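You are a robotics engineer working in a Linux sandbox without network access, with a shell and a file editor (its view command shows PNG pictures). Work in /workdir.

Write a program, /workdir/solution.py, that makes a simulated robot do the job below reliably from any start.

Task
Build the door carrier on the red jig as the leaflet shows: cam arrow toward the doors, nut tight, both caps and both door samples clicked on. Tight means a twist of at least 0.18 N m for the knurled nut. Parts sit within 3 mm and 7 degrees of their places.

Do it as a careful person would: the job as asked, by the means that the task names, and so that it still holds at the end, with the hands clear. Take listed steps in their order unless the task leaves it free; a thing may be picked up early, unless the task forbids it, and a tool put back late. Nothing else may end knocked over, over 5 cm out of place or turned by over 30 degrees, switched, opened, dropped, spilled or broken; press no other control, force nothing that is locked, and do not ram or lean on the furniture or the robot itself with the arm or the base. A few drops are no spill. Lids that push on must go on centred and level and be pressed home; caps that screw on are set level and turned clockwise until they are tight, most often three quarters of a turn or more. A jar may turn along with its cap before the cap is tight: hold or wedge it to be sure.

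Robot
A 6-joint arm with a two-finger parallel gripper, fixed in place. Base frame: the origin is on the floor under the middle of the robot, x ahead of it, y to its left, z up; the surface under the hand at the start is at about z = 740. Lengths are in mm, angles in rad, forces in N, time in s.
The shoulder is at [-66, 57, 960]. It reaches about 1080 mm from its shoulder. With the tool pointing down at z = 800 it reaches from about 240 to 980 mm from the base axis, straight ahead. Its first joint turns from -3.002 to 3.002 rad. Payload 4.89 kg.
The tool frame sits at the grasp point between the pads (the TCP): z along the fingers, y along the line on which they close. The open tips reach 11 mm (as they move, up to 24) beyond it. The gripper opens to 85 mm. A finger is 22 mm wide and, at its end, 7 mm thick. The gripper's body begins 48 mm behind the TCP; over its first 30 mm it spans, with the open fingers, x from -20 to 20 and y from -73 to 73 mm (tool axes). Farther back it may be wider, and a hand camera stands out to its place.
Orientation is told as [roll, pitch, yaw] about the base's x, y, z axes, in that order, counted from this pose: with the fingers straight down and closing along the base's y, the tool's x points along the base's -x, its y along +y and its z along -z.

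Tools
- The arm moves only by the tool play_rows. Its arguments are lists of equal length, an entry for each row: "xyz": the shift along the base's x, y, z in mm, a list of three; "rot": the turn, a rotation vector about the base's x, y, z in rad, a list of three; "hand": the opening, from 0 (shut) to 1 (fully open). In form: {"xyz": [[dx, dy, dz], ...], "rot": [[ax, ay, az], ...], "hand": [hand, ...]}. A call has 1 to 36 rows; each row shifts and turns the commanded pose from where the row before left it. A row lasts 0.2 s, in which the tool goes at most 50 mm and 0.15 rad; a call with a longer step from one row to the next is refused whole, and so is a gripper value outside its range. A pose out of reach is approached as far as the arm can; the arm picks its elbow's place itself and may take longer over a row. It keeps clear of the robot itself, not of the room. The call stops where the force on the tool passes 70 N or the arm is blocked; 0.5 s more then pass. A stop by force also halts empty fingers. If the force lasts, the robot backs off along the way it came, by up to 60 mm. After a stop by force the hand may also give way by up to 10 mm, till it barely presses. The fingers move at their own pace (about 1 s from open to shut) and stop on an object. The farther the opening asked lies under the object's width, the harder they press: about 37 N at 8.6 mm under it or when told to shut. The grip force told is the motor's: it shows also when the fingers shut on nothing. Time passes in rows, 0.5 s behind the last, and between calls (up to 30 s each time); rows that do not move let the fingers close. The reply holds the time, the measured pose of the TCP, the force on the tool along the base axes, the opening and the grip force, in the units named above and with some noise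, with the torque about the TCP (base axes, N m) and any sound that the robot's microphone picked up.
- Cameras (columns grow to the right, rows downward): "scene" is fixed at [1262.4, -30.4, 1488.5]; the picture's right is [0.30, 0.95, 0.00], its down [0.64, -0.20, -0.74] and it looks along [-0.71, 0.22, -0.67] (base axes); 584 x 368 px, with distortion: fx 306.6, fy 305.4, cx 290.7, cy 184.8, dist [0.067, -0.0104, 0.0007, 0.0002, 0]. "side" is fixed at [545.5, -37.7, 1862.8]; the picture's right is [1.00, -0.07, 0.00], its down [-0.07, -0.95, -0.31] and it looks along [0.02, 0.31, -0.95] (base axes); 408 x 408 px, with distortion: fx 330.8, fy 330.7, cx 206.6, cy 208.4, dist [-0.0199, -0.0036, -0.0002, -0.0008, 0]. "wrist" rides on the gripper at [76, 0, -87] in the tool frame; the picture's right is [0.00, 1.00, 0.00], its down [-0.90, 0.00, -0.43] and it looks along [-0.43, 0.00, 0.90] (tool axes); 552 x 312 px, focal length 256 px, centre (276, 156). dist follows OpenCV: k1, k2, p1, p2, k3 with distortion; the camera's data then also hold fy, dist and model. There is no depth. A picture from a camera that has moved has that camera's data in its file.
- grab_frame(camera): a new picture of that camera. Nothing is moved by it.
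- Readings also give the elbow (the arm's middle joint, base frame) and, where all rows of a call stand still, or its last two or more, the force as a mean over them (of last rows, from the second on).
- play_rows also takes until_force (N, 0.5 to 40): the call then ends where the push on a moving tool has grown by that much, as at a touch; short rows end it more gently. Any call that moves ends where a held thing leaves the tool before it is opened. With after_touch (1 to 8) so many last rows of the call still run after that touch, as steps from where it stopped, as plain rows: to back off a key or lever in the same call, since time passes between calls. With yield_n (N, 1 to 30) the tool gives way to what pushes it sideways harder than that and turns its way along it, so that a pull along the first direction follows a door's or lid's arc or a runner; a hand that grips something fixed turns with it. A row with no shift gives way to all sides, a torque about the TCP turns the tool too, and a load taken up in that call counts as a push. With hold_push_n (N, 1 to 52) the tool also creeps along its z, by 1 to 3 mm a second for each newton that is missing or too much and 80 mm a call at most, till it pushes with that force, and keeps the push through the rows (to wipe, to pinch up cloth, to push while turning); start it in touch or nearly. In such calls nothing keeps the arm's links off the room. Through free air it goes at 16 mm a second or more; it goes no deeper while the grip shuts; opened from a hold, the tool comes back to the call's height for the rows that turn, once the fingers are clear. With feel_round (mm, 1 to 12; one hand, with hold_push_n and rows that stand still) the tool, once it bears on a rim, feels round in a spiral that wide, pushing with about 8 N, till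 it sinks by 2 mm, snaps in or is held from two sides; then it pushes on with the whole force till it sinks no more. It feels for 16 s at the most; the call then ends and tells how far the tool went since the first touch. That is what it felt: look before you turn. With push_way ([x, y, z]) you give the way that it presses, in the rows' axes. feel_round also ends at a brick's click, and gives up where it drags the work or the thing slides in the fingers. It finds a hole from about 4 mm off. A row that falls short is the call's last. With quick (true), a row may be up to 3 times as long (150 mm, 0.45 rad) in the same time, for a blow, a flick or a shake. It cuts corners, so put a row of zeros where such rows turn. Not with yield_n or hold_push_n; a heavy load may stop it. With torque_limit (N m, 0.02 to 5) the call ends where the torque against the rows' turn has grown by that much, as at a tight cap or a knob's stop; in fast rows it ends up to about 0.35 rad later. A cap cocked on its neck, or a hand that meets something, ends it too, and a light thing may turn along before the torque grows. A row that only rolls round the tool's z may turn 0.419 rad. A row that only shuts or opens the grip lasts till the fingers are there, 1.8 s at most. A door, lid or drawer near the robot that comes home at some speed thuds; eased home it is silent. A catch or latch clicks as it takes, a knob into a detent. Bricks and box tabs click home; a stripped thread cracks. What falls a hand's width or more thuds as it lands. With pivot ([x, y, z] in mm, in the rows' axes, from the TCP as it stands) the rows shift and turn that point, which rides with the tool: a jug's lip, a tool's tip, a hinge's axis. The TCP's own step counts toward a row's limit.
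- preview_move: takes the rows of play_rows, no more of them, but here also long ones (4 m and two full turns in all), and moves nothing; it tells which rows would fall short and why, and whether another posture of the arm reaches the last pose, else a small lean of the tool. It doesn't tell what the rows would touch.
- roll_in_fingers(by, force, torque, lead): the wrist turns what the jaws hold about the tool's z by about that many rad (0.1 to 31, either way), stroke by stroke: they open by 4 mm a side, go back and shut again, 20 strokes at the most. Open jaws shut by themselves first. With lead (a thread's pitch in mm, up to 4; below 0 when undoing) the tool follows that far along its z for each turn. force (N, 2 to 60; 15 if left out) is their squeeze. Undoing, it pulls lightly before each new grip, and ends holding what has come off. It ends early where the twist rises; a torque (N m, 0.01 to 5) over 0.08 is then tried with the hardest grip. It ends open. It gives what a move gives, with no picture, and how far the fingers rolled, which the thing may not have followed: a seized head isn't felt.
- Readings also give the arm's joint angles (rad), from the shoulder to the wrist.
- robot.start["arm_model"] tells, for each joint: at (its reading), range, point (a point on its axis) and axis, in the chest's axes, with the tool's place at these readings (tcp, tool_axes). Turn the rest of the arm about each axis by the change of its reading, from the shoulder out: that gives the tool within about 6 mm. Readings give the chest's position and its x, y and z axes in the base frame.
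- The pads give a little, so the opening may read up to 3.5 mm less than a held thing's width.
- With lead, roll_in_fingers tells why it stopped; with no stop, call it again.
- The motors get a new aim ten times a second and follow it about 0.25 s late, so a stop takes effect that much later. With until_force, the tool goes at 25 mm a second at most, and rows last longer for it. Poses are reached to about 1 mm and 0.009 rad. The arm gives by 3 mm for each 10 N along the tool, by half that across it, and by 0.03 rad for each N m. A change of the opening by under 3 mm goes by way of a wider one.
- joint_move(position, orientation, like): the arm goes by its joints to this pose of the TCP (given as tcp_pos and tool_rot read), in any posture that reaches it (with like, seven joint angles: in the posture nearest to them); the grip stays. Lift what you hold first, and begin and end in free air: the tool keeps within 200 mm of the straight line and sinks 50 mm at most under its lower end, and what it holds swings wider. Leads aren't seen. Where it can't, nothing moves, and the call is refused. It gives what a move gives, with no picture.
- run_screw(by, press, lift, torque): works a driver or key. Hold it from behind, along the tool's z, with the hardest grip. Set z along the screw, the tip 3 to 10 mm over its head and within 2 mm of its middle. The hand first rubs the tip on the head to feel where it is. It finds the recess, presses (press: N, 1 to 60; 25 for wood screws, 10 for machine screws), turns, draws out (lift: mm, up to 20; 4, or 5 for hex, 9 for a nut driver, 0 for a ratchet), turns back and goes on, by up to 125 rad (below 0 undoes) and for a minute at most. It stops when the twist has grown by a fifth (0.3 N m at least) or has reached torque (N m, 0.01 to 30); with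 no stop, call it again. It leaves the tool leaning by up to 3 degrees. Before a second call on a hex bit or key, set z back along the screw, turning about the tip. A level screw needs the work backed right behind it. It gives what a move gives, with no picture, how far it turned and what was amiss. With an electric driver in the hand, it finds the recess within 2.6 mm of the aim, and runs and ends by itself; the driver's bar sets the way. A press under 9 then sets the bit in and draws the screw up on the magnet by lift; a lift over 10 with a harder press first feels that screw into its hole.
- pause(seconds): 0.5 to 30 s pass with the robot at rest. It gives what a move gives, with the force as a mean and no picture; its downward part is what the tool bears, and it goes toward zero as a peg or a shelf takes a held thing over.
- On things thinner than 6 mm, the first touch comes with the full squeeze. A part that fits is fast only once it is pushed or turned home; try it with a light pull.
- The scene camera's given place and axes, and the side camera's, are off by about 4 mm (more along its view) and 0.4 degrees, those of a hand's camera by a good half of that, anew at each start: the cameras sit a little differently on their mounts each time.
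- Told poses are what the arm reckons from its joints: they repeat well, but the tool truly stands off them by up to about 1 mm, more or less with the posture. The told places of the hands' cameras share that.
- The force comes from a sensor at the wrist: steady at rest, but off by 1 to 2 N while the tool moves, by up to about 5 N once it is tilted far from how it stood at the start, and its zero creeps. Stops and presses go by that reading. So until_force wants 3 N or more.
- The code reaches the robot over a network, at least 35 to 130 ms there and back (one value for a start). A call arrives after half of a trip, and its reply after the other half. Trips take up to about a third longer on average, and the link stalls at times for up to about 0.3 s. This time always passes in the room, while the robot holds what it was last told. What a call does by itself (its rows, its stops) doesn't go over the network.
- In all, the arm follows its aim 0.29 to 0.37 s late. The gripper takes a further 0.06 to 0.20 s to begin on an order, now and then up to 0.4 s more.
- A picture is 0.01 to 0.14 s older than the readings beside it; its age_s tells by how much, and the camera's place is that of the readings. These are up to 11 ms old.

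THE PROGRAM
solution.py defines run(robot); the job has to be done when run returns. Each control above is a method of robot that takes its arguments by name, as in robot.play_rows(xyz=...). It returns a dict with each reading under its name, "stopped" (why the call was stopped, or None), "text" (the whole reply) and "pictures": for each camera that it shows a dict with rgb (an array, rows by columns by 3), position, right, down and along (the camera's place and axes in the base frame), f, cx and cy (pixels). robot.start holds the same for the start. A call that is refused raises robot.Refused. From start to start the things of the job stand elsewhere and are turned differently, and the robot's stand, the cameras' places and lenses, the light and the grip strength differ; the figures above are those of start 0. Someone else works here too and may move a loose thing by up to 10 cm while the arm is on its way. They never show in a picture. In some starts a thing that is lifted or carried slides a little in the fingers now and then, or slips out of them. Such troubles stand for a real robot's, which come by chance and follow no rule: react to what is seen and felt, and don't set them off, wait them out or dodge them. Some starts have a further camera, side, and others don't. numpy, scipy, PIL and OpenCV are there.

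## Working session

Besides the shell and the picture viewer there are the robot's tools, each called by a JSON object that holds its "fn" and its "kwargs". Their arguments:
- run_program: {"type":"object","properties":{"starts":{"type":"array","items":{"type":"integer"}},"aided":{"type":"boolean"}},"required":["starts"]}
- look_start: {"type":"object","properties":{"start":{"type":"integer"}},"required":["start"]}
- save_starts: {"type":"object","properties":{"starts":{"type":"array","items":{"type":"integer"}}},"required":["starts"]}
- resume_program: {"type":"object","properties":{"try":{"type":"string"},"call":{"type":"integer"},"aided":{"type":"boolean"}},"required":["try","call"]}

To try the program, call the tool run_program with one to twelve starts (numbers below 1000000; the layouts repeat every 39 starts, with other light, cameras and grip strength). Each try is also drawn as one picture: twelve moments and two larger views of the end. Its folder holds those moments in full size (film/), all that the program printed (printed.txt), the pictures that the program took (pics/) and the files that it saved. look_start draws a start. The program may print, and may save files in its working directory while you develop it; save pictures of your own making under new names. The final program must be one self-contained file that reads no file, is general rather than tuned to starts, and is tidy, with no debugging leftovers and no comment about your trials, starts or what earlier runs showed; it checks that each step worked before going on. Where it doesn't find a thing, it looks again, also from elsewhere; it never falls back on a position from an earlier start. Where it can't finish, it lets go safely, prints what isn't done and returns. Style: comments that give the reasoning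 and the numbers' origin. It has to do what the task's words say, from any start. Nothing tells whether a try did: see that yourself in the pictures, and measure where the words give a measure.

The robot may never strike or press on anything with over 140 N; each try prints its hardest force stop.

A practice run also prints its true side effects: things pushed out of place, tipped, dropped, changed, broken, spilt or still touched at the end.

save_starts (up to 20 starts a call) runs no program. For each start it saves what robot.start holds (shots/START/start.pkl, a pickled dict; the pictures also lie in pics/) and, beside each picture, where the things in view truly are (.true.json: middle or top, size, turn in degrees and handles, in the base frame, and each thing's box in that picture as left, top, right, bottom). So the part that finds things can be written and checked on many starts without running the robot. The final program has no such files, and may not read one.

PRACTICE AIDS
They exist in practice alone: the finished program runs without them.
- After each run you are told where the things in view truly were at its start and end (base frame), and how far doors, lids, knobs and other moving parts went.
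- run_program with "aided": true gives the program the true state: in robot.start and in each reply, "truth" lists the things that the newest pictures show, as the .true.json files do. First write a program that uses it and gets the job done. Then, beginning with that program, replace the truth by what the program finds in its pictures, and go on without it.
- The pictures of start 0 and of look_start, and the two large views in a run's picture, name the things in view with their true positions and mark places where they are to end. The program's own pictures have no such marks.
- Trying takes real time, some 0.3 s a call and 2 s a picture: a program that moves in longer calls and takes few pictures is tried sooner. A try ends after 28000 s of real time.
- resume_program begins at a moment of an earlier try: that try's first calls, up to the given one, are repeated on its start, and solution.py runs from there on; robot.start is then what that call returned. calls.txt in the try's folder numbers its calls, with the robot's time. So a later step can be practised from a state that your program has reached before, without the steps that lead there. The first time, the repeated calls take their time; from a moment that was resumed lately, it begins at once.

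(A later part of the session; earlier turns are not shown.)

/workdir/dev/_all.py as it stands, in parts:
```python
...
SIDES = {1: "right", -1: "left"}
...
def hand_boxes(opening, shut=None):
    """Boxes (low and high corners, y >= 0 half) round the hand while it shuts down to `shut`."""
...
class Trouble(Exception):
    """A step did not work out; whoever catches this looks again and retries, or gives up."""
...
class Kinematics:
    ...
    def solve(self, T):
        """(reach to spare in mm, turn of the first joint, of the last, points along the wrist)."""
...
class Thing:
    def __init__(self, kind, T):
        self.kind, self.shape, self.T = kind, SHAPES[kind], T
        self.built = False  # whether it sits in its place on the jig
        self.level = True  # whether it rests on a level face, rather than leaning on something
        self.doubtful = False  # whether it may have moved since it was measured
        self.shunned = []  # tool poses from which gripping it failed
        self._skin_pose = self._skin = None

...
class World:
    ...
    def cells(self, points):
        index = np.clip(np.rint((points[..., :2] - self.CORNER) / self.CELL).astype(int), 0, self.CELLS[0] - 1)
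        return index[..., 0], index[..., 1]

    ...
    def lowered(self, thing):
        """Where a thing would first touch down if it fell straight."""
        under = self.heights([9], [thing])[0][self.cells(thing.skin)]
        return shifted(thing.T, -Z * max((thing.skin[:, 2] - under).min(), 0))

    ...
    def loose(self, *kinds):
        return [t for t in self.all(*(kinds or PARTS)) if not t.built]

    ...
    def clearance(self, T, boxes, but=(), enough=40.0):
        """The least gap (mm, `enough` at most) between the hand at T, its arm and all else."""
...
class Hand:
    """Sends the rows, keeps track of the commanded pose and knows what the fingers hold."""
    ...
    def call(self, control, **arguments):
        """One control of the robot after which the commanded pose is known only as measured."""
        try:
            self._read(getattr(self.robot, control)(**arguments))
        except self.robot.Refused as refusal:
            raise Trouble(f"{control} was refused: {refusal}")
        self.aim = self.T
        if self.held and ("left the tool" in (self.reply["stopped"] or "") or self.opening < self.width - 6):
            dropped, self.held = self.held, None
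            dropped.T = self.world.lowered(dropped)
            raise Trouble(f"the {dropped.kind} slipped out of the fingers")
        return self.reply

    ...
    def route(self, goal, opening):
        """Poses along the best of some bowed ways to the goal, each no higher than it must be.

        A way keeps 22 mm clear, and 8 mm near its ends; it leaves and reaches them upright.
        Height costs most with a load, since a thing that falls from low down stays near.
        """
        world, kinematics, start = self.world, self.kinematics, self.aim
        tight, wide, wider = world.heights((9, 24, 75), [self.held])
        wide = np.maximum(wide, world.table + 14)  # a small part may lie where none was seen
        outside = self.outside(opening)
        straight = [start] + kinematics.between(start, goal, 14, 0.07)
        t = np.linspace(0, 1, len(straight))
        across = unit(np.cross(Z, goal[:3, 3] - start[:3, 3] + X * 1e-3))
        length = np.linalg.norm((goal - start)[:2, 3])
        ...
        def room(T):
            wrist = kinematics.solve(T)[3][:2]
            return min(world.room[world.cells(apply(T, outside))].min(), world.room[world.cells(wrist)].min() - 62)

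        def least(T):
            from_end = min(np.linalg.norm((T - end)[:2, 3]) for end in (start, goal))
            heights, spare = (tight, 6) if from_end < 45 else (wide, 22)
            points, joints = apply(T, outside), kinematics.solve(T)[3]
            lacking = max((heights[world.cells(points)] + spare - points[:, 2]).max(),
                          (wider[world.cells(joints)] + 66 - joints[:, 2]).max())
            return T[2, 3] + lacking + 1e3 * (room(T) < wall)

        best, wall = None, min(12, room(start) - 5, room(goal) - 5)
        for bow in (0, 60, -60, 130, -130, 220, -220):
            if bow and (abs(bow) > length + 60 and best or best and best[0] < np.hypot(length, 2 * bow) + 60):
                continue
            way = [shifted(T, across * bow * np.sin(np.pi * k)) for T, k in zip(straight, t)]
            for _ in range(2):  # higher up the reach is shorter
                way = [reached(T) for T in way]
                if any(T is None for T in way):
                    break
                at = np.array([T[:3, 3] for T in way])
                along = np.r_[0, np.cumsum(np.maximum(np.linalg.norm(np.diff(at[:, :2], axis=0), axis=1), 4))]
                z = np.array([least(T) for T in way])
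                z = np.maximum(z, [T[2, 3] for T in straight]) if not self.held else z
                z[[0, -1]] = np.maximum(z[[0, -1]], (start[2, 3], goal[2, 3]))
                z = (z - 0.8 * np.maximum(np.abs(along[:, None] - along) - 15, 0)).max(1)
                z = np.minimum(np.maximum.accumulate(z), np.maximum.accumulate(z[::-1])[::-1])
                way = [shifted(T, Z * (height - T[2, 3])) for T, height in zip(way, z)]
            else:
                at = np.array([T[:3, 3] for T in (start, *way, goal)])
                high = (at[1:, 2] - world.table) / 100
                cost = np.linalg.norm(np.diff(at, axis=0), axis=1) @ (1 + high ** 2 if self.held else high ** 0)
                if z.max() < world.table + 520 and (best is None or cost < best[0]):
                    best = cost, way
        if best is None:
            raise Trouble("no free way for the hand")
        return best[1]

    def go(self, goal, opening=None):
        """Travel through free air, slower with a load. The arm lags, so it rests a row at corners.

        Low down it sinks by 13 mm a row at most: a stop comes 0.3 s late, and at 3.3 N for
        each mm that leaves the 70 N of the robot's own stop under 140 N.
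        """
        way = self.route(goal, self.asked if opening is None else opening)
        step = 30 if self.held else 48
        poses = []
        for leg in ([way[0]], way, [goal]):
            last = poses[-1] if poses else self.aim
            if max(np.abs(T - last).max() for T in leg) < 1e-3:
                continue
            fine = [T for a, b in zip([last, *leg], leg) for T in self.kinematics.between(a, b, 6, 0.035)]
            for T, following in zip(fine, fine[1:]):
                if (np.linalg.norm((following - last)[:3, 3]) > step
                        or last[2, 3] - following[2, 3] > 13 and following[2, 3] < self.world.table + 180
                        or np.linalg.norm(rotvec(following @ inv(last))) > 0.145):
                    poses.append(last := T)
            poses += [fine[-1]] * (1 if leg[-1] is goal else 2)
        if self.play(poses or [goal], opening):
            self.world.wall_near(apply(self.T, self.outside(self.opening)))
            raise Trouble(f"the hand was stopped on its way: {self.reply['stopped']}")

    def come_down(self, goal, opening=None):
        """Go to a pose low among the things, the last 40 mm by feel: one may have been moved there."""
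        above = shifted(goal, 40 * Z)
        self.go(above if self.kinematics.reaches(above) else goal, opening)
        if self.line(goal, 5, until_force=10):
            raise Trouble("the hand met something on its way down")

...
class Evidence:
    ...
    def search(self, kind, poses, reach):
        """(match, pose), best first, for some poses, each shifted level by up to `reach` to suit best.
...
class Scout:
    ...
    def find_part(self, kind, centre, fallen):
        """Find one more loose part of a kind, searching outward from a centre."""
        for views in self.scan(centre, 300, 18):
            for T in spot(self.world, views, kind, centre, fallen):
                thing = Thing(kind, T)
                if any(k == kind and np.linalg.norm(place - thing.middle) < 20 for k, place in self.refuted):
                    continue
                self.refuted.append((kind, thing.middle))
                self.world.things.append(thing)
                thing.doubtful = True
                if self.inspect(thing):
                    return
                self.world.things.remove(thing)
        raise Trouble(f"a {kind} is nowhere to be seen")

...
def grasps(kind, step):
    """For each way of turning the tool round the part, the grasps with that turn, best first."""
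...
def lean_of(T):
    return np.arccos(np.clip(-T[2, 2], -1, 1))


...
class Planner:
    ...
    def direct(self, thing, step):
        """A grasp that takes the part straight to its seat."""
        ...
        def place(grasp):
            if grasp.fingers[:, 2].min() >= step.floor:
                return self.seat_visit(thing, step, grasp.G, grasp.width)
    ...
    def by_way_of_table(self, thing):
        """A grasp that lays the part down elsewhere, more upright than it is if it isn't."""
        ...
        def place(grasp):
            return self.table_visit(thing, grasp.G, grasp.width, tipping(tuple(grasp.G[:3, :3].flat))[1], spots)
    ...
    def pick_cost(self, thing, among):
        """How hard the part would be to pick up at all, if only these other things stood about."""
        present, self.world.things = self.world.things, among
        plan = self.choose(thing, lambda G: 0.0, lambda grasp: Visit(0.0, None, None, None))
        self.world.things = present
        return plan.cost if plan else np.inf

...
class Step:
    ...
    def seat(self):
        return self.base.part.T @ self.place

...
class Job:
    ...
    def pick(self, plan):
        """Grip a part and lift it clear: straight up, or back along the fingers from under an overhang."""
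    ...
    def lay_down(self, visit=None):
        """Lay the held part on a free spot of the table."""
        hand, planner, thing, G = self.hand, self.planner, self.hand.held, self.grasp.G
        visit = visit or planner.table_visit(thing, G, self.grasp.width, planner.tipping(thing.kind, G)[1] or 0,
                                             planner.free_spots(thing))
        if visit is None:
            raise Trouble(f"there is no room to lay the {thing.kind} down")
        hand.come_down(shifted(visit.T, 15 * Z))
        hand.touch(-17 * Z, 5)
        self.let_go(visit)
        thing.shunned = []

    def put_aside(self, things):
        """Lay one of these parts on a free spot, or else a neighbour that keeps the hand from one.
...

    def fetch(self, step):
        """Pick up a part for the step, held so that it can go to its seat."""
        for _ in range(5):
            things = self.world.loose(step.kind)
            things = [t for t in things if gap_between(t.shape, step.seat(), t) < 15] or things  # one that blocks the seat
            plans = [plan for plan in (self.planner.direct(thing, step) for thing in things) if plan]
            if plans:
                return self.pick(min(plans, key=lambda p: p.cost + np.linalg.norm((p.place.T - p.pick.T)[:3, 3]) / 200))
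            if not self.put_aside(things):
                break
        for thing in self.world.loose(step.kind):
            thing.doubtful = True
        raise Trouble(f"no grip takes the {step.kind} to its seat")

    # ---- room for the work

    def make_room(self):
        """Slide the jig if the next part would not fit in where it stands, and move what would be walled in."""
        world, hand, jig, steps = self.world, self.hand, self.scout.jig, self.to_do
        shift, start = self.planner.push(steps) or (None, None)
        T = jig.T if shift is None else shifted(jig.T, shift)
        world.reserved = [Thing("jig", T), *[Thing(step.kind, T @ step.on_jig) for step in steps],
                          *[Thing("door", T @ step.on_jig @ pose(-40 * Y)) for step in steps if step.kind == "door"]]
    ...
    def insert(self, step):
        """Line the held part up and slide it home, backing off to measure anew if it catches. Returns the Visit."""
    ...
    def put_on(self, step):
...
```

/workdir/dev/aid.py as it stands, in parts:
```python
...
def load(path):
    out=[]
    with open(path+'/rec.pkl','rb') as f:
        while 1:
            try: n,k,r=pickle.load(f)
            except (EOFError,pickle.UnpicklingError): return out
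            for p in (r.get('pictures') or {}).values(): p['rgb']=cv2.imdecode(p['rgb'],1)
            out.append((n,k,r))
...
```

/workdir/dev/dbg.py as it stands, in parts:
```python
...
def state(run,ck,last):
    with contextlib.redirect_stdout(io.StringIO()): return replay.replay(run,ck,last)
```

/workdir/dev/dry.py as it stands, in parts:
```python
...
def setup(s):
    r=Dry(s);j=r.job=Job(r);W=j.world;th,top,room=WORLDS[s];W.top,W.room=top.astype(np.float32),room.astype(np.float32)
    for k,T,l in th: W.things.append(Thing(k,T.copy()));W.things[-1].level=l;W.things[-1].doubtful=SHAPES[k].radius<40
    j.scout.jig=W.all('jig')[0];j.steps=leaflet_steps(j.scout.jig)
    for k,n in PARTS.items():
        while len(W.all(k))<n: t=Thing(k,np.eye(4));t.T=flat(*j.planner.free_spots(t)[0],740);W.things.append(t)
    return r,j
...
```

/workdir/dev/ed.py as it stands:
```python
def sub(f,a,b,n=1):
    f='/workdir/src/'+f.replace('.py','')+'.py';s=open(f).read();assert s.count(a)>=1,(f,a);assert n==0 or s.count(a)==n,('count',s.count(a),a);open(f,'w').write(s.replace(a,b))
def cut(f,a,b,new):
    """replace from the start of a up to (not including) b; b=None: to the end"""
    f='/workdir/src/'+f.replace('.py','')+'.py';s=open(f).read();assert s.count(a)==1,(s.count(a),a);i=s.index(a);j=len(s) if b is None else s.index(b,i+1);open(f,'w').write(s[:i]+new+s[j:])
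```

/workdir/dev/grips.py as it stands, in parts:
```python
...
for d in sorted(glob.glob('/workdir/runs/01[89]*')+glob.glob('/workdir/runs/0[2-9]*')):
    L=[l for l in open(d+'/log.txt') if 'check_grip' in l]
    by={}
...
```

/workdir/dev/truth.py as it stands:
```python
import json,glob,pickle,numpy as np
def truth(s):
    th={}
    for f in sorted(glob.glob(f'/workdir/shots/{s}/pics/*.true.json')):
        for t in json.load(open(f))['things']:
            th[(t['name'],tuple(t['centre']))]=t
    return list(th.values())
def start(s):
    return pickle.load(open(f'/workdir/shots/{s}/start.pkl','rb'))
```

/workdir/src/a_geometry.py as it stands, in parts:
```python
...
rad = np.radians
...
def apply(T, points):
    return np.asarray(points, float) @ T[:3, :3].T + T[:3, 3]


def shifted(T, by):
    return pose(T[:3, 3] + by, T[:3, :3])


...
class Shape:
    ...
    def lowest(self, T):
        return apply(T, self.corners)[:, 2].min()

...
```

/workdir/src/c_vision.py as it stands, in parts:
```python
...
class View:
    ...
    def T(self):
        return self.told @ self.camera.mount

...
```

View /workdir/runs/021_start102/film.png

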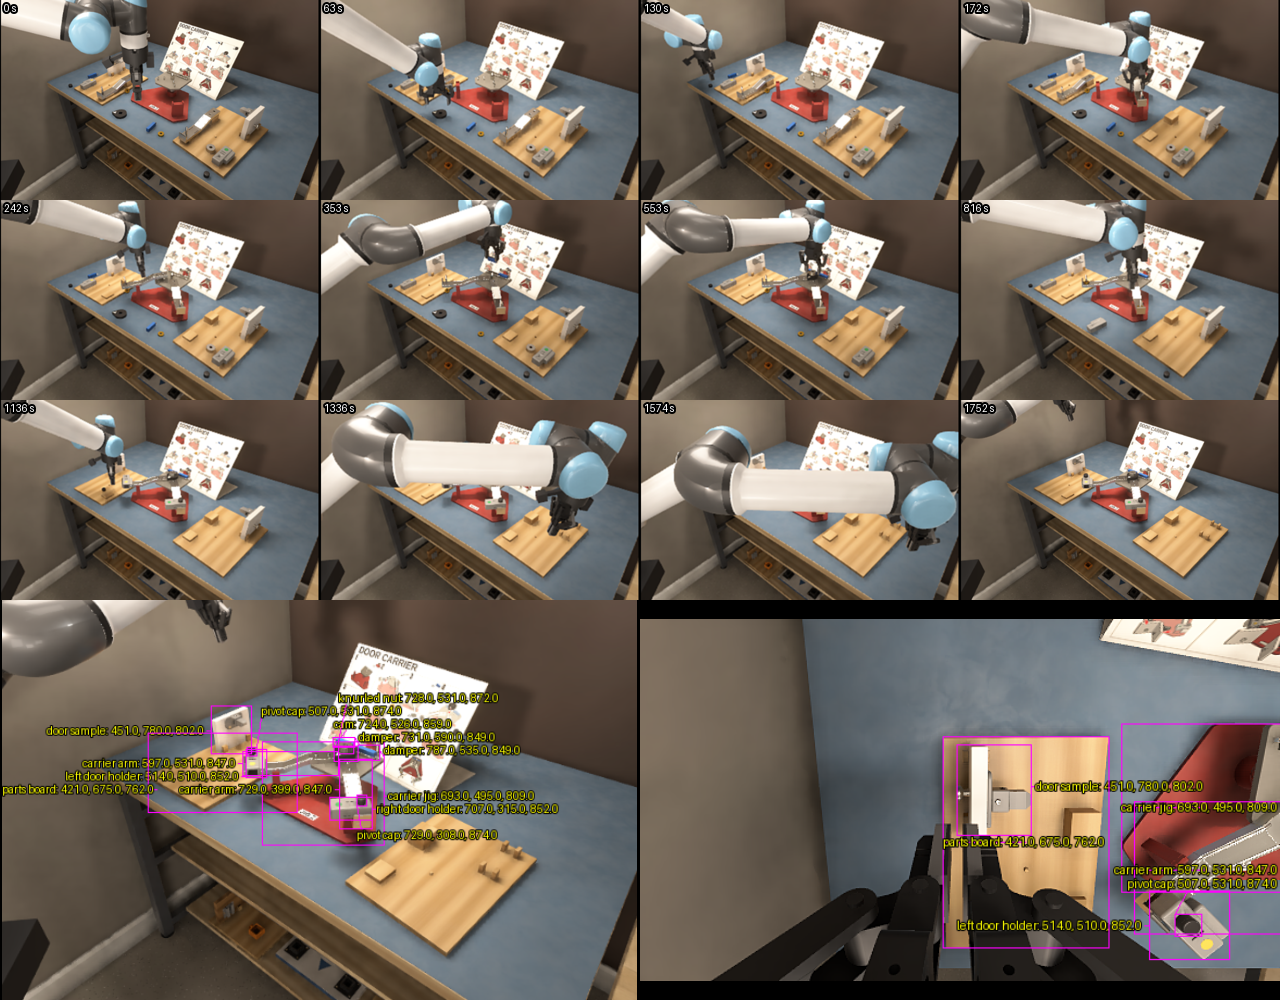

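```bash
cd /workdir/dev; cat > slips.py <<'EOF'
from aid import *
import re
for d in sorted(glob.glob('/workdir/runs/0[12]*')):
    if not os.path.exists(d+'/rec.pkl') or not os.path.exists(d+'/log.txt'): continue
    log=open(d+'/log.txt').read().split('\n')
    sl=[(i,l) for i,l in enumerate(log) if 'slipped out' in l and 'Giving' not in l]
    if not sl: continue
    L=load(d)
    for i,l in sl:
        n=int(l.split()[0]);inj=any('DROP' in x for x in log[i-3:i])
        p=[x for x in log[i:] if ' PICK ' in x or 'SEATED' in x][:1];loc=[x for x in log[i:log.index(p[0],i) if p else i] if 'locate' in x][-1:]
        held=int([x for x in log[:i] if ' held ' in x][-1].split()[0]);r=L[n][2]
        at=re.search(r'tilt (\S+) \[(.*?)\]',loc[0]) if loc else None
        print(os.path.basename(d)[:3]+'_'+os.path.basename(d)[9:],'inj' if inj else 'REAL',l.split('>> ')[1].split(':')[0],'calls since',n-held,(re.findall(r'row \d+',r['stopped'] or '')+[''])[0],'/',len(L[n][1].get('xyz',[])),'dist %.0f'%np.linalg.norm(np.subtract(r['tcp_pos'],L[held][2]['tcp_pos'])[:2]),'h %.0f'%(r['tcp_pos'][2]-740),
          'tilt %s z %s scatter %.0f'%(at[1],at[2].split()[2],np.linalg.norm(np.array(at[2].split(),float)[:2]-r['tcp_pos'][:2])) if at else '')
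EOF
python3 slips.py
```

```text
019_19 REAL left damper calls since 0 row 5 / 9 dist 0 h 196 tilt 90.00 z 746.9 scatter 30
019_27 REAL left damper calls since 0 row 5 / 5 dist 0 h 80 
019_37 REAL left arm calls since 0 row 10 / 10 dist 0 h 177 
019_45 REAL right damper calls since 0 row 10 / 23 dist 0 h 109 tilt 0.00 z 752.0 scatter 110
019_7 REAL right arm calls since 0 row 7 / 10 dist 0 h 131 tilt 0.61 z 784.1 scatter 107
019_7 REAL cam calls since 0 row 3 / 14 dist 0 h 58 tilt 0.00 z 752.0 scatter 14
020_10 REAL left arm calls since 0 row 8 / 20 dist 0 h 125 tilt 3.77 z 772.1 scatter 85
020_10 REAL left bush calls since 0 row 8 / 17 dist 0 h 83 tilt 0.00 z 740.0 scatter 84
020_10 REAL right holder calls since 10  / 13 dist 271 h 64 tilt 0.00 z 752.0 scatter 44
020_24 REAL left damper calls since 0 row 14 / 24 dist 0 h 164 tilt 0.00 z 752.0 scatter 115
020_46 REAL nut calls since 0 row 20 / 34 dist 0 h 108 tilt 0.00 z 752.0 scatter 84
020_66 REAL nut calls since 0 row 12 / 18 dist 0 h 152 Traceback (most recent call last):
  File "/workdir/dev/slips.py", line 14, in <module>
    print(os.path.basename(d)[:3]+'_'+os.path.basename(d)[9:],'inj' if inj else 'REAL',l.split('>> ')[1].split(':')[0],'calls since',n-held,(re.findall(r'row \d+',r['stopped'] or '')+[''])[0],'/',len(L[n][1].get('xyz',[])),'dist %.0f'%np.linalg.norm(np.subtract(r['tcp_pos'],L[held][2]['tcp_pos'])[:2]),'h %.0f'%(r['tcp_pos'][2]-740),
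                                                                                                                                                                                                                                                                                   ~~~~~~~~~~^^^^^^^^^^^
KeyError: 'tcp_pos'
```

```bash
cd /workdir/runs; sed -n '/DROP right arm/,/no grip/p' 021_start103/log.txt | grep -vE "refit|large" | cut -c1-170 | head -40; grep -E "locate|spot" 021_start103/log.txt | tail -5 | cut -c1-170; echo; grep SEATED 021_*/log.txt | awk '{print $1}' | uniq -c; grep -h "SEATED.*False" 021_*/log.txt | cut -c1-150
```

```text
60 185/64 DROP right arm row 4 of 10 [644.5 237.7 883.3]
61 188/64 >> right arm: the arm slipped out of the fingers
61 188/64 STOCK
68 199/70   locate arm 1 0.71 0.65 lead 1.51 level 1 tilt 15.87 [721.2 272.6 749.1] truth[0.6 0.7 1.2] t29
70 206/79   locate arm 2 0.79 0.63 lead 3.57 level 1 tilt 28.00 [723.2 270.8 749.8] truth[2.1 -0.6 0.6] t29
70 206/80 PICK arm cost 0.66 lean [0.0 0.0] w 36.00 [90.0 0.0 4.5] open 49.00 to fetch [619.3 294.5 844.5]
79 236/80   held 36.00 [-0.9 -0.4 0.2 -0.1 -0.3 0.5]
88 254/81 INSERTED right arm True short -0.09 off [-0.0 0.3 -0.1]  F [3.9 1.3 1.9]
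93 262/82 SEATED right arm True 2 [0.3 -0.8 0.0 0.0 0.0 -0.2] truth[2.1 -0.9 -0.2] t0
93 262/82 >> right arm: on
93 262/82 ===== left arm
93 262/90 >> left arm: no grip takes the arm to its seat
111 322/129   locate arm 2 0.70 0.50 lead 4.66 level 1 tilt 29.02 [723.5 271.1 751.2] truth[1.9 -1.0 -0.6] t29
118 352/146   locate arm 1 0.69 0.45 lead 3.08 level 1 tilt 28.99 [723.4 270.7 752.3] truth[1.7 -0.6 -2.5] t29
120 361/155   locate arm 2 0.70 0.54 lead 3.00 level 1 tilt 29.09 [723.8 271.2 751.0] truth[1.8 -1.1 0.1] t29
127 389/172   locate arm 1 0.71 0.54 lead 2.21 level 1 tilt 29.19 [723.2 270.7 751.3] truth[2.2 -0.8 -1.4] t29
129 398/183   locate arm 2 0.70 0.51 lead 4.18 level 1 tilt 28.97 [723.4 270.8 751.4] truth[2.0 -0.7 -0.9] t29

      1 021_start100/log.txt:94
      1 021_start100/log.txt:128
      1 021_start100/log.txt:147
      1 021_start100/log.txt:167
      1 021_start100/log.txt:187
      1 021_start100/log.txt:230
      1 021_start100/log.txt:261
      1 021_start100/log.txt:281
      1 021_start101/log.txt:132
      1 021_start101/log.txt:171
      1 021_start101/log.txt:191
      1 021_start101/log.txt:211
      1 021_start101/log.txt:232
      1 021_start101/log.txt:305
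      1 021_start101/log.txt:323
      1 021_start101/log.txt:343
      1 021_start101/log.txt:362
      1 021_start101/log.txt:418
      1 021_start101/log.txt:454
      1 021_start101/log.txt:474
      1 021_start102/log.txt:70
      1 021_start102/log.txt:110
      1 021_start102/log.txt:130
      1 021_start102/log.txt:151
      1 021_start102/log.txt:186
      1 021_start102/log.txt:209
      1 021_start102/log.txt:229
      1 021_start102/log.txt:267
      1 021_start102/log.txt:348
      1 021_start102/log.txt:369
      1 021_start102/log.txt:388
      1 021_start102/log.txt:469
      1 021_start103/log.txt:93
```

```bash
cd /workdir/dev; export OMP_NUM_THREADS=1 OPENBLAS_NUM_THREADS=1; python3 see.py 021_start103 56 68,70 1.6 500 400 2>&1 | tail -2 | cut -c1-200; ls ../runs/021_start103/ck; grep -h "SEATED" ../runs/021_*/log.txt | cut -d' ' -f3- | cut -c1-100 | sort -k3,3 | awk 'NR%2==0'
```

```text
                                    ~~~~^^^^^^^^^^^
FileNotFoundError: [Errno 2] No such file or directory: '/workdir/runs/021_start103/ck/56.pkl'
0.pkl
18.pkl
51.pkl
93.pkl
SEATED cam True 2 [0.2 -0.1 0.0 -0.1 0.0 0.1] truth[-0.7 -0.3 0.1] t0
SEATED nut True 2 [-0.1 0.1 0.0 -0.0 0.0 -0.0] truth[-0.2 0.1 -0.1] t0
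SEATED nut True 2 [0.2 0.1 0.0 0.0 0.0 0.0] truth[-1.2 0.0 -0.2] t0
SEATED left arm True 2 [1.1 -0.1 0.0 -0.0 0.0 0.0] truth[-0.8 -0.6 -0.1] t0
SEATED right arm True 2 [0.1 -0.2 0.0 -0.1 0.0 0.3] truth[-1.4 0.1 -0.3] t0
SEATED right arm True 2 [0.4 -0.3 0.0 0.0 0.0 0.2] truth[0.7 -2.2 -0.2] t0
SEATED left bush True 2 [-0.5 -0.5 0.0 0.1 -0.0 -0.0] truth[-1.0 0.4 0.4] t0
SEATED left bush True 2 [-0.7 -0.3 0.0 -0.0 -0.0 -0.0] truth[0.5 -1.0 0.6] t0
SEATED right bush True 2 [0.4 -0.5 0.0 0.0 -0.0 -0.0] truth[0.3 -0.3 0.7] t0
SEATED left cap True 2 [-0.5 0.4 0.0 0.1 -0.0 -0.0] truth[-0.7 -0.6 -0.0] t0
SEATED right cap True 2 [0.1 -0.4 0.0 0.1 -0.0 0.0] truth[-0.6 0.4 -0.1] t0
SEATED left damper True 2 [-0.2 -0.1 0.0 0.0 0.0 0.1] truth[1.2 -1.2 0.0] t0
SEATED left damper True 2 [-1.1 0.2 0.0 -0.1 0.0 -0.2] truth[0.1 0.2 -0.1] t0
SEATED right damper True 2 [-0.7 0.0 0.0 -0.0 0.0 0.0] truth[-0.1 -0.8 0.1] t0
SEATED left holder True 2 [-0.4 0.1 0.0 0.0 -0.0 0.3] truth[-0.1 -0.2 -0.0] t92
SEATED right holder True 2 [-0.3 0.2 0.0 0.1 -0.0 0.0] truth[-0.7 -0.4 -0.3] t92
```

```bash
cd /workdir/dev; export OMP_NUM_THREADS=1 OPENBLAS_NUM_THREADS=1; python3 see.py 021_start103 51 68,70 1.4 440 380 2>&1 | tail -1 | cut -c1-200
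```

```text
end
```

View /workdir/v/see.png

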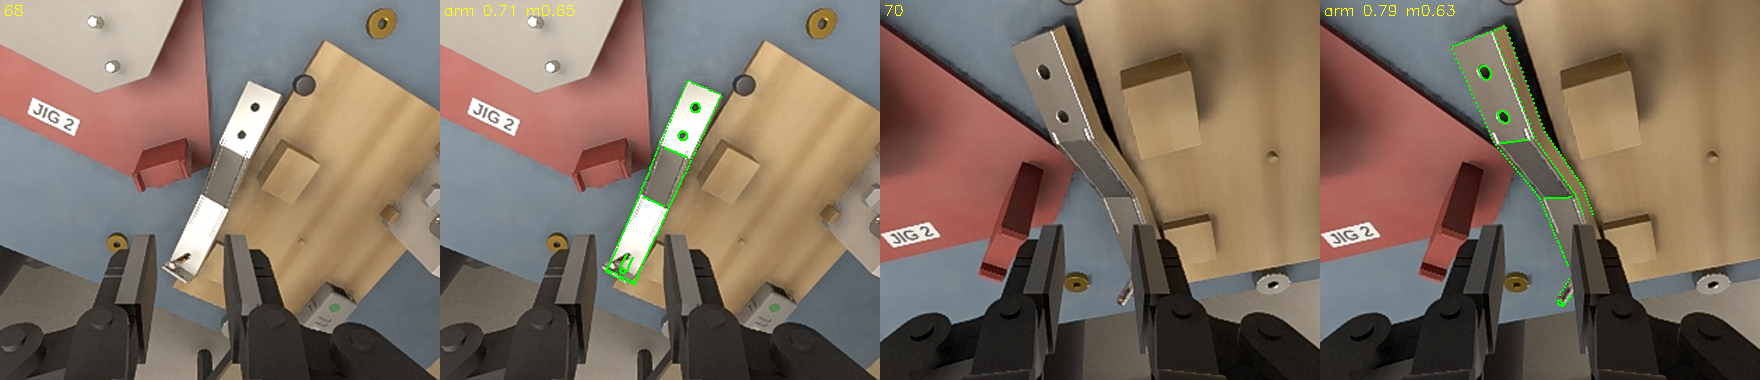

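```bash
cd /workdir/dev; export OMP_NUM_THREADS=1 OPENBLAS_NUM_THREADS=1; cat dbg.py | head -20; cat > /tmp/t.py <<'EOF'
import sys;sys.path.insert(0,'/workdir/dev')
from dbg import *
EOF

```

```text
import sys,lib,replay,io,contextlib,hooks
from lib import *
def state(run,ck,last):
    with contextlib.redirect_stdout(io.StringIO()): return replay.replay(run,ck,last)
```

```bash
cd /workdir/dev; export OMP_NUM_THREADS=1 OPENBLAS_NUM_THREADS=1; cat > /tmp/t.py <<'EOF'
import sys;sys.path.insert(0,'/workdir/dev')
from dbg import *
import time
j=state('021_start103',51,70);W=j.world;P=j.planner
t=[t for t in W.loose('arm') if not t.level][0];print(t.T.round(2),W.kinematics.foot)
t0=time.time();p=P.direct(t,j.steps[0]);print('direct',p and (p.cost,np.degrees(lean_of(p.pick.T))),time.time()-t0)
p=P.by_way_of_table(t);print('table',p and (p.cost,np.degrees(lean_of(p.pick.T))),time.time()-t0)
print('any',P.pick_cost(t,W.things))
floor=max(t.shape.lowest(t.T),740);print('floor',floor)
rows=[]
for g in grasps('arm',15):
    A=t.T@g[0].G
    if lean_of(A)>rad(50): continue
    for gr in g:
        A=t.T@gr.G
        if not gr.clear: continue
        gaps={o.kind:W.clearance(A,hand_boxes(gr.width+5,gr.width),[x for x in W.things if x is not o],4) for o in W.things if o is not t and np.linalg.norm(o.middle-t.middle)<400}
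        rows.append((min(gaps.values()),min(gaps,key=gaps.get),np.degrees(lean_of(A)).round(),gr.point,gr.width,(apply(t.T,gr.fingers)[:,2].min()-floor).round(1),W.kinematics.solve(A)[0].round()))
    
for r in sorted(rows,key=lambda r:-r[0])[:12]: print(r)
EOF
python3 /tmp/t.py
```

```text
[[ -0.66   0.71  -0.24 723.16]
 [ -0.73  -0.55   0.4  270.84]
 [  0.16   0.44   0.88 749.84]
 [  0.     0.     0.     1.  ]] [ 60.2   0.  960.1]
direct (np.float64(3.059894967652501), np.float64(28.003641244073034)) 0.1100013256072998
table (np.float64(3.454983867127057), np.float64(26.7428053165311)) 0.5114860534667969
any 2.9198108813176304
floor 740
(4, 'jig', np.float64(27.0), array([150. ,   0. , -15.7]), 36.0, np.float64(4.2), np.float64(191.0))
(4, 'jig', np.float64(27.0), array([150. ,   0. , -15.7]), 36.0, np.float64(4.9), np.float64(191.0))
(4, 'jig', np.float64(27.0), array([150. ,   0. , -15.7]), 36.0, np.float64(4.2), np.float64(191.0))
(4, 'jig', np.float64(27.0), array([150. ,   0. , -15.7]), 36.0, np.float64(4.9), np.float64(191.0))
(np.float64(3.8448523381050492), 'jig', np.float64(28.0), array([150. ,   0. , -15.7]), 36.0, np.float64(4.6), np.float64(136.0))
(np.float64(3.5122872162108933), 'jig', np.float64(27.0), array([150. ,   0. , -15.7]), 36.0, np.float64(3.5), np.float64(191.0))
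(np.float64(3.5122872162108933), 'jig', np.float64(27.0), array([150. ,   0. , -15.7]), 36.0, np.float64(3.5), np.float64(191.0))
(np.float64(3.1526612754496246), 'jig', np.float64(28.0), array([150. ,   0. , -15.7]), 36.0, np.float64(4.0), np.float64(136.0))
(np.float64(2.8904277719275395), 'jig', np.float64(28.0), array([150. ,   0. , -15.7]), 36.0, np.float64(4.0), np.float64(136.0))
(np.float64(2.7960796138882973), 'jig', np.float64(28.0), array([150. ,   0. , -15.7]), 36.0, np.float64(3.4), np.float64(135.0))
(np.float64(2.3672159884295434), 'jig', np.float64(28.0), array([150. ,   0. , -15.7]), 36.0, np.float64(3.3), np.float64(136.0))
(np.float64(2.342249166888014), 'jig', np.float64(28.0), array([150. ,   0. , -15.7]), 36.0, np.float64(3.4), np.float64(136.0))
```

```bash
cd /workdir/dev; cat > /tmp/e3.py <<'EOF'
from ed import *
sub('d_motion','''        self.shunned = []  #''','''        self.stray = False  # whether it has fallen, or been moved by someone
        self.shunned = []  #''')
sub('d_motion','dropped.T = self.world.lowered(dropped)','dropped.T, dropped.stray = self.world.lowered(dropped), True')
sub('f_scout','''                thing.doubtful = True
                if self.inspect''','''                thing.doubtful, thing.stray = True, fallen
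                if self.inspect''')
sub('i_job','''        thing.shunned = []
''','''        thing.shunned, thing.stray = [], False
''')
cut('i_job','    def fetch(self','    # ---- room for','''    def fetch(self, step):
        """Pick up a part for the step, held so that it can go to its seat.

        A stray one goes first if it can: it may block the seat, or get walled in by its twin.
        """
        for _ in range(6):
            strays = [t for t in self.world.loose(step.kind) if t.stray]
            things = strays or self.world.loose(step.kind)
            plans = [plan for plan in (self.planner.direct(thing, step) for thing in things) if plan]
            if plans:
                return self.pick(min(plans, key=lambda p: p.cost + np.linalg.norm((p.place.T - p.pick.T)[:3, 3]) / 200))
            if not self.put_aside(things):
                if len(things) == len(self.world.loose(step.kind)):
                    break
                for thing in strays:
                    thing.stray = False
        for thing in self.world.loose(step.kind):
            thing.doubtful = True
        raise Trouble(f"no grip takes the {step.kind} to its seat")

''')
sub('d_motion','''        Height costs most with a load, since a thing that falls from low down stays near.
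''','''        A load is kept low and away from the table's edge, lest a slip send it to the floor.
''')
sub('d_motion','''        best, wall = None, min(12, room(start) - 5, room(goal) - 5)
        for bow in (0, 60, -60, 130, -130, 220, -220):
            if bow and (abs(bow) > length + 60 and best or best and best[0] < np.hypot(length, 2 * bow) + 60):
                continue
            way = [shifted(T, across * bow * np.sin(np.pi * k)) for T, k in zip(straight, t)]
''','''        def toll(T):
            """The cost of a mm. A part that falls tumbles about half as far as it fell, and half its own size."""
            if not self.held:
                return 1
            shape, at = self.held.shape, T @ self.grip
            high, inside = shape.lowest(at) - world.table, world.top[world.cells(apply(at, shape.centre))]
            return 1 + (high / 100) ** 2 + 40 * np.exp(-inside / (20 + 0.35 * high + 0.3 * shape.radius))

        best, wall = None, min(12, room(start) - 5, room(goal) - 5)
        bows = itertools.product((40, 80, 125, 175, 230), (0.5, 0.3, 0.7)) if self.held else [(60, 0.5), (130, 0.5), (220, 0.5)]
        for bow, peak in [(0, 0.5)] + [(side * bow, peak) for bow, peak in bows for side in SIDES]:
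            if best and (abs(bow) > length + 60 or best[0] < np.hypot(length, 2 * bow) + 60):
                continue
            way = [shifted(T, across * bow * np.sin(np.interp(k, (0, peak, 1), (0, np.pi / 2, np.pi)))) for T, k in zip(straight, t)]
''')
sub('d_motion','''                high = (at[1:, 2] - world.table) / 100
                cost = np.linalg.norm(np.diff(at, axis=0), axis=1) @ (1 + high ** 2 if self.held else high ** 0)
''','''                cost = np.linalg.norm(np.diff(at, axis=0), axis=1) @ [toll(T) for T in (*way, goal)]
''')
sub('d_motion','step = 30 if self.held else 48','step = 20 if self.held else 48')
sub('d_motion','''the last 40 mm by feel: one may have been moved there."""
        above = shifted(goal, 40 * Z)
''','''the last of the way by feel: one may have been moved there."""
        above = shifted(goal, (15 if self.held else 40) * Z)
''')
EOF
PYTHONPATH=. python3 /tmp/e3.py
cat > routes.py <<'EOF'
from dry import *
import dry
rows={};_r=Hand.route
def route(h,goal,op):
    t0=time.time();way=_r(h,goal,op)
    if h.held:
        sh=h.held.shape;W=h.world;P=[T@h.grip for T in way]
        hi=np.array([sh.lowest(p)-740 for p in P]);e=np.array([W.top[W.cells(apply(p,sh.centre))] for p in P])
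        rows.setdefault(h.held.kind,[]).append((hi.max(),e.min(),np.exp(-e/(20+.35*hi+.3*sh.radius)).mean()*100,time.time()-t0))
        if h.held.kind=='door' and '-v' in sys.argv: print(np.c_[hi,e].round().astype(int)[::3].T)
    return way
Hand.route=route
for s in [int(a) for a in sys.argv[1:] if a!='-v']:
    r,j=setup(s)
    for t in j.world.things: t.doubtful=False
    try:
        for st in j.steps: j.put_on(st)
    except Trouble as e: print(s,e)
    if r.worst: print(s,r.worst)
for k,v in rows.items(): v=np.array(v);print('%-13s hmax mean %.0f max %.0f | edge mean %.0f min %.0f | risk%% mean %.1f max %.1f | cpu %.1f'%(k,v[:,0].mean(),v[:,0].max(),v[:,1].mean(),v[:,1].min(),v[:,2].mean(),v[:,2].max(),v[:,3].max()))
EOF
export OMP_NUM_THREADS=1 OPENBLAS_NUM_THREADS=1; (python3 routes.py 22 23 24 25 0 1 > /tmp/d1.txt 2>&1 & python3 routes.py 24 23 -v > /tmp/d2.txt 2>&1; wait); cat /tmp/d1.txt; head -8 /tmp/d2.txt
```

```text
arm           hmax mean 132 max 132 | edge mean 187 min 172 | risk% mean 5.7 max 7.3 | cpu 0.6
damper        hmax mean 151 max 161 | edge mean 153 min 63 | risk% mean 2.7 max 6.3 | cpu 2.3
cam           hmax mean 176 max 176 | edge mean 203 min 77 | risk% mean 3.0 max 6.6 | cpu 1.6
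nut           hmax mean 176 max 176 | edge mean 184 min 42 | risk% mean 1.5 max 3.0 | cpu 1.4
bush          hmax mean 166 max 174 | edge mean 113 min 25 | risk% mean 5.5 max 12.1 | cpu 1.2
right holder  hmax mean 173 max 174 | edge mean 122 min 112 | risk% mean 6.9 max 8.2 | cpu 1.2
left holder   hmax mean 173 max 174 | edge mean 131 min 107 | risk% mean 7.0 max 8.9 | cpu 1.1
cap           hmax mean 174 max 174 | edge mean 122 min 18 | risk% mean 5.7 max 25.0 | cpu 1.5
door          hmax mean 153 max 164 | edge mean 101 min 74 | risk% mean 6.1 max 7.5 | cpu 2.0
[[ 40  39  47  43  54  56  64  77  91 105 120 128 128 129 130 133 137 141 146 147 145 131]
 [193 221 249 273 301 326 322 319 315 308 298 291 280 273 263 252 242 221 203 179 147 119]]
[[ 38  54  66  66  66  79 107 132 143 162 162 125]
 [210 242 273 305 333 336 326 308 284 249 196 123]]
[[ 39  51  54  55  55  55  55  64  83 101 118 124 135 143 147 147 147 147 143 119]
 [200 221 238 259 280 301 319 315 315 312 305 294 280 263 242 214 189 158 126  91]]
[[ 40  52  56  56  57  59  64  71  95 120 145 161 164 157 131]
 [190 218 243 265 290 315 312 298 284 266 245 221 189 147 102]]
```

```bash
cd /workdir/runs; grep -E "spot|locate|>>" 021_start101/log.txt | sed -n '/spot bush/,/=====/p' | grep -E "bush|>>" | cut -c1-150 | head -42
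```

```text
40 126/63   spot bush 9 [185.0 712.0 752.0] [587.0 163.0 740.0]
42 134/64   locate bush 1 0.73 0.68 lead 3.06 level 2 tilt 0.00 [184.8 713.6 752.0] truth[-0.8 -0.6 0.1] t0
44 137/65   locate bush 2 0.72 0.80 lead 9.00 level 2 tilt 0.00 [185.0 713.4 752.0] truth[-1.0 -0.4 0.1] t0
44 137/66   spot bush 9 [587.0 163.0 740.0]
46 144/67   locate bush 1 0.88 0.11 lead 6.18 level 2 tilt 0.00 [585.5 163.8 740.0] truth[-0.5 0.2 0.1] t0
48 148/68   spot bush 1
50 152/68   spot bush 1
52 155/69   spot bush 1
54 163/69   spot bush 1
56 170/70   spot bush 1
58 174/70   spot bush 1
60 178/70   spot bush 1
62 182/71   spot bush 1
64 188/71   spot bush 1
66 191/71   spot bush 1 [586.0 164.0 740.0]
68 195/72   spot bush 1
70 198/72   spot bush 1
72 203/73   spot bush 1 [587.0 164.0 740.0]
74 208/73   spot bush 1
76 212/74   spot bush 1
78 217/74   spot bush 1
80 222/75   spot bush 1
82 227/76   spot bush 1
82 227/76 >> search for the parts: a bush is nowhere to be seen
85 231/77   spot bush 1
87 236/78   spot bush 1
89 240/79   spot bush 1
91 243/79   spot bush 1
93 246/80   spot bush 1
95 253/81   spot bush 1
97 260/81   spot bush 1
99 266/82   spot bush 1 [586.0 163.0 740.0]
101 270/83   locate bush 1 0.86 0.60 lead 3.08 level 2 tilt 0.00 [585.7 163.8 740.0] truth[-0.7 0.2 0.1] t0
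103 274/85   locate bush 2 0.84 0.70 lead 9.00 level 2 tilt 0.00 [585.6 163.8 740.0] truth[-0.6 0.2 0.1] t0
132 341/103 >> right arm: on
142 362/103 >> left arm: the arm slipped out of the fingers
171 424/120 >> left arm: on
191 465/123 >> right damper: on
211 510/126 >> left damper: on
232 553/129 >> cam: on
242 576/130 >> nut: the nut slipped out of the fingers
251 597/138 >> nut: the nut is not where it was
```

```bash
cd /workdir/runs; for r in 021_start10[012]; do awk '/DROP/{p=1} p&&/DROP|locate|spot|PICK|>>/{print} /: on$|nowhere/{p=0}' $r/log.txt | cut -d' ' -f1,3- | sed 's/  */ /g' | cut -c1-125 | grep -v slipped| awk '/DROP/{n=0} n++<9'; done
```

```text
63 DROP right arm row 0 of 11 [805.1 254.1 827.5]
71 locate arm 1 0.75 0.32 lead 2.02 level 1 tilt 0.25 [874.4 308.1 784.9] truth[0.6 -0.8 -1.5] t0
73 locate arm 2 0.78 0.42 lead 2.25 level 1 tilt 0.11 [874.5 308.3 784.1] truth[0.8 -1.2 -0.5] t0
73 PICK arm cost 0.37 lean [0.1 0.0] w 36.00 [90.0 0.0 4.5] open 49.00 to fetch [728.0 401.7 844.5]
94 >> right arm: on
103 DROP left arm row 10 of 10 [597.1 531.9 924.1]
111 locate arm 1 0.66 0.22 lead 2.70 level 1 tilt 3.44 [684.9 530.7 843.9] truth[3.0 -2.0 -8.4] t0
113 locate arm 2 0.72 0.49 lead 2.38 level 1 tilt 1.04 [688.0 531.1 840.2] truth[0.5 -0.9 -0.1] t0
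113 PICK arm cost 0.40 lean [1.0 0.0] w 36.00 [90.0 0.0 4.5] open 49.00 to put_on [597.5 531.3 844.5]
128 >> left arm: on
198 DROP nut row 1 of 12 [867.4 421.5 854.8]
206 locate nut 1 0.76 0.57 lead 1.39 level 1 tilt 32.46 [903.2 391.0 748.0] truth[2.9 0.0 -1.2] t22
208 locate nut 2 0.63 0.69 lead 2.78 level 1 tilt 22.64 [908.2 395.1 746.0] truth[0.1 -1.7 0.3] t22
208 PICK nut cost 1.29 lean [22.6 0.0] w 33.00 [0.0 0.0 27.3] open 46.00 to fetch [728.0 530.9 892.1]
230 >> nut: on
239 DROP right bush row 12 of 12 [728.6 311.0 964.6]
246 locate bush 1 0.59 0.31 lead 1.61 level 2 tilt 90.00 [725.2 308.8 843.2] truth[1.0 -1.4 -8.2] t0
248 locate bush 2 0.66 0.44 lead 4.31 level 2 tilt 0.00 [729.2 309.4 830.5] truth[0.8 -1.4 0.6] t0
248 PICK bush cost 1.18 lean [0.0 0.0] w 26.00 [0.0 0.0 25.2] open 39.00 to put_on [729.0 309.0 855.7]
261 >> right bush: on
290 DROP right holder row 8 of 19 [717.9 183.3 867.4]
296 locate right holder 1 0.03 0.01 lead 9.00 level 1 tilt 4.37 [728.3 144.1 761.9] truth[-180.7 -191.6 -762.5] t90
296 spot right holder 1
298 spot right holder 1
300 spot right holder 1
302 spot right holder 1
305 spot right holder 1
307 spot right holder 1
309 spot right holder 1
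141 DROP left arm row 0 of 10 [335.0 681.4 843.0]
149 locate arm 1 0.66 0.55 lead 1.53 level 2 tilt 0.00 [370.0 758.5 784.0] truth[-1.2 -0.2 -0.2] t0
151 locate arm 2 0.68 0.64 lead 3.10 level 2 tilt 0.00 [370.0 758.3 784.0] truth[-1.2 0.0 -0.2] t0
151 PICK arm cost 0.37 lean [0.0 0.1] w 36.00 [90.0 0.0 4.5] open 49.00 to fetch [458.5 601.8 844.5]
171 >> left arm: on
241 DROP nut row 11 of 13 [589.7 601.6 965.8]
246 locate nut 1 0.44 0.76 lead 9.00 level 2 tilt 90.00 [571.5 584.8 881.3] truth[192.9 18.5 -124.3] t90
248 locate nut 2 0.44 0.86 lead 9.00 level 2 tilt 90.00 [571.8 583.6 881.3] truth[184.3 27.7 -124.3] t90
248 PICK nut cost 5.00 lean [60.0 30.1] w 33.00 [10.3 0.0 27.9] open 46.00 to fetch [580.8 594.1 892.7]
251 >> nut: the nut is not where it was
258 locate nut 1 0.42 0.74 lead 1.42 level 2 tilt 90.00 [602.5 566.4 881.2] truth[161.9 37.2 -124.2] t90
261 locate nut 2 0.27 0.86 lead 1.20 level 2 tilt 90.00 [588.0 557.3 881.2] truth[169.6 39.4 -124.2] t90
261 spot nut 2 [763.0 606.0 740.0]
263 locate nut 1 0.64 0.63 lead 9.00 level 2 tilt 90.00 [750.9 607.3 756.4] truth[-0.3 0.3 0.6] t90
385 DROP left holder row 5 of 15 [250.5 600.3 876.6]
391 locate left holder 1 0.53 0.49 lead 1.81 level 0 tilt 92.13 [252.9 607.1 803.8] truth[8.6 -20.4 -35.0] t90
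393 locate left holder 2 0.43 0.69 lead 6.84 level 0 tilt 10.29 [238.6 552.9 750.3] truth[2.9 -1.4 -7.2] t90
393 spot left holder 1 [248.0 551.0 740.0]
395 locate left holder 1 0.55 0.66 lead 2.22 level 2 tilt 0.00 [245.6 550.6 740.0] truth[-0.8 0.3 -0.5] t90
397 locate left holder 2 0.54 0.75 lead 4.78 level 2 tilt 0.00 [245.7 550.5 740.0] truth[-0.9 0.4 -0.5] t90
397 PICK left holder cost 1.20 lean [0.0 0.1] w 44.80 [40.0 6.5 25.8] open 57.80 to fetch [371.9 562.0 864.6]
418 >> left holder: on
426 DROP right cap row 13 of 15 [589.2 380.2 964.0]
433 locate cap 1 0.76 0.64 lead 1.50 level 2 tilt 0.00 [598.0 368.2 865.8] truth[-1.0 -0.2 1.3] t2
435 locate cap 2 0.71 0.72 lead 1.77 level 2 tilt 0.00 [598.0 368.7 865.8] truth[-1.0 -0.7 1.3] t2
435 PICK cap cost 0.60 lean [0.0 0.1] w 20.00 [0.0 0.0 26.2] open 33.00 to fetch [589.1 379.5 893.3]
454 >> right cap: on
483 DROP right door row 22 of 33 [558.9 294.6 1007.7]
490 locate door 1 0.20 0.32 lead 1.07 level 2 tilt 58.88 [637.8 374.0 865.9] truth[-274.5 531.9 -83.4] t90
492 locate door 2 0.21 0.42 lead 1.11 level 2 tilt 90.00 [565.9 444.6 906.7] truth[-238.0 493.9 -99.4] t90
492 spot door 2
494 spot door 1
496 spot door 1
498 spot door 1
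500 spot door 1
502 spot door 1
79 DROP left arm row 10 of 10 [595.7 531.4 922.1]
87 locate arm 1 0.75 0.51 lead 1.65 level 1 tilt 8.30 [682.8 530.9 861.3] truth[-0.2 -0.2 -1.5] t9
89 locate arm 2 0.76 0.62 lead 2.38 level 1 tilt 9.06 [682.8 530.8 860.8] truth[-0.4 0.1 0.4] t9
89 PICK arm cost 0.46 lean [9.1 0.0] w 36.00 [90.0 0.0 4.5] open 49.00 to fetch [598.0 530.5 844.3]
110 >> left arm: on
160 DROP cam row 12 of 15 [728.8 529.6 961.0]
165 locate cam 1 0.64 0.71 lead 2.29 level 2 tilt 0.00 [703.9 500.2 852.4] truth[0.3 -0.1 1.6] t11
167 locate cam 2 0.75 0.63 lead 2.05 level 1 tilt 9.23 [704.9 501.2 855.3] truth[-0.1 -0.6 -0.1] t11
167 PICK cam cost 0.87 lean [9.2 0.0] w 56.00 [0.0 0.0 22.2] open 69.00 to fetch [728.6 530.8 874.9]
186 >> cam: on
276 DROP right holder row 18 of 19 [688.3 315.9 962.6]
283 locate right holder 1 0.54 0.50 lead 1.11 level 1 tilt 85.94 [708.0 349.0 853.8] truth[-176.1 -15.6 -108.3] t90
285 locate right holder 2 0.41 0.44 lead 1.33 level 1 tilt 110.96 [719.1 351.6 857.5] truth[-188.7 -17.8 -103.4] t90
287 locate right holder 3 0.30 0.41 lead 3.31 level 2 tilt 180.00 [725.9 351.5 857.5] truth[-187.3 -18.0 -91.0] t90
287 spot right holder 2 [530.0 296.0 767.0]
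289 locate right holder 1 0.50 0.68 lead 5.71 level 2 tilt 180.00 [529.9 296.6 767.0] truth[1.1 0.1 -0.5] t90
291 locate right holder 2 0.51 0.79 lead 5.84 level 2 tilt 180.00 [530.0 296.2 767.0] truth[1.1 0.4 -0.5] t90
291 PICK right holder cost 14.09 lean [45.0 37.5] w 44.80 [39.9 -6.5 2.1] open 57.80 to put_aside [223.3 743.6 802.8]
308 locate right holder 1 0.56 0.66 lead 9.00 level 2 tilt 90.00 [226.0 733.2 760.2] truth[-1.0 -2.2 0.3] t0
398 DROP left cap row 9 of 16 [433.9 564.5 911.7]
406 locate cap 1 0.10 0.00 lead 0.00 level 0 tilt 5.03 [434.4 565.3 762.0] truth[-51.3 33.3 -9.9] t180
406 spot cap 2 [383.0 598.0 752.0]
408 locate cap 1 0.83 0.49 lead 1.43 level 2 tilt 180.00 [382.5 598.3 765.8] truth[0.5 -0.3 0.1] t180
410 locate cap 2 0.85 0.51 lead 1.52 level 2 tilt 180.00 [382.5 598.4 765.8] truth[0.5 -0.4 0.1] t180
410 PICK cap cost 12.67 lean [30.0 45.0] w 20.00 [7.7 0.0 -14.3] open 33.00 to put_aside [206.0 674.2 765.9]
426 locate cap 1 0.64 0.61 lead 1.71 level 2 tilt 90.00 [202.0 670.0 749.9] truth[-0.1 -0.4 0.1] t90
428 locate cap 2 0.65 0.67 lead 1.34 level 2 tilt 90.00 [202.1 669.9 749.9] truth[-0.1 -0.5 0.1] t90
430 locate cap 3 0.65 0.64 lead 1.28 level 2 tilt 90.00 [201.8 669.7 749.9] truth[0.1 -0.3 0.1] t90
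478 DROP right door row 16 of 36 [695.6 75.6 909.7]
484 locate door 1 0.24 -0.00 lead -0.03 level 0 tilt 17.93 [675.4 69.3 761.9] truth[-210.6 705.9 -8.2] t90
484 spot door 1 [737.0 293.0 871.0]
486 locate door 1 0.40 0.43 lead 9.00 level 1 tilt 172.75 [720.5 323.6 969.1] truth[-264.7 451.5 -117.1] t90
488 locate door 2 0.13 0.44 lead 1.04 level 2 tilt 180.00 [700.7 328.5 965.2] truth[-253.4 445.2 -113.3] t90
490 spot door 1
492 spot door 1
494 spot door 1
496 spot door 1
```

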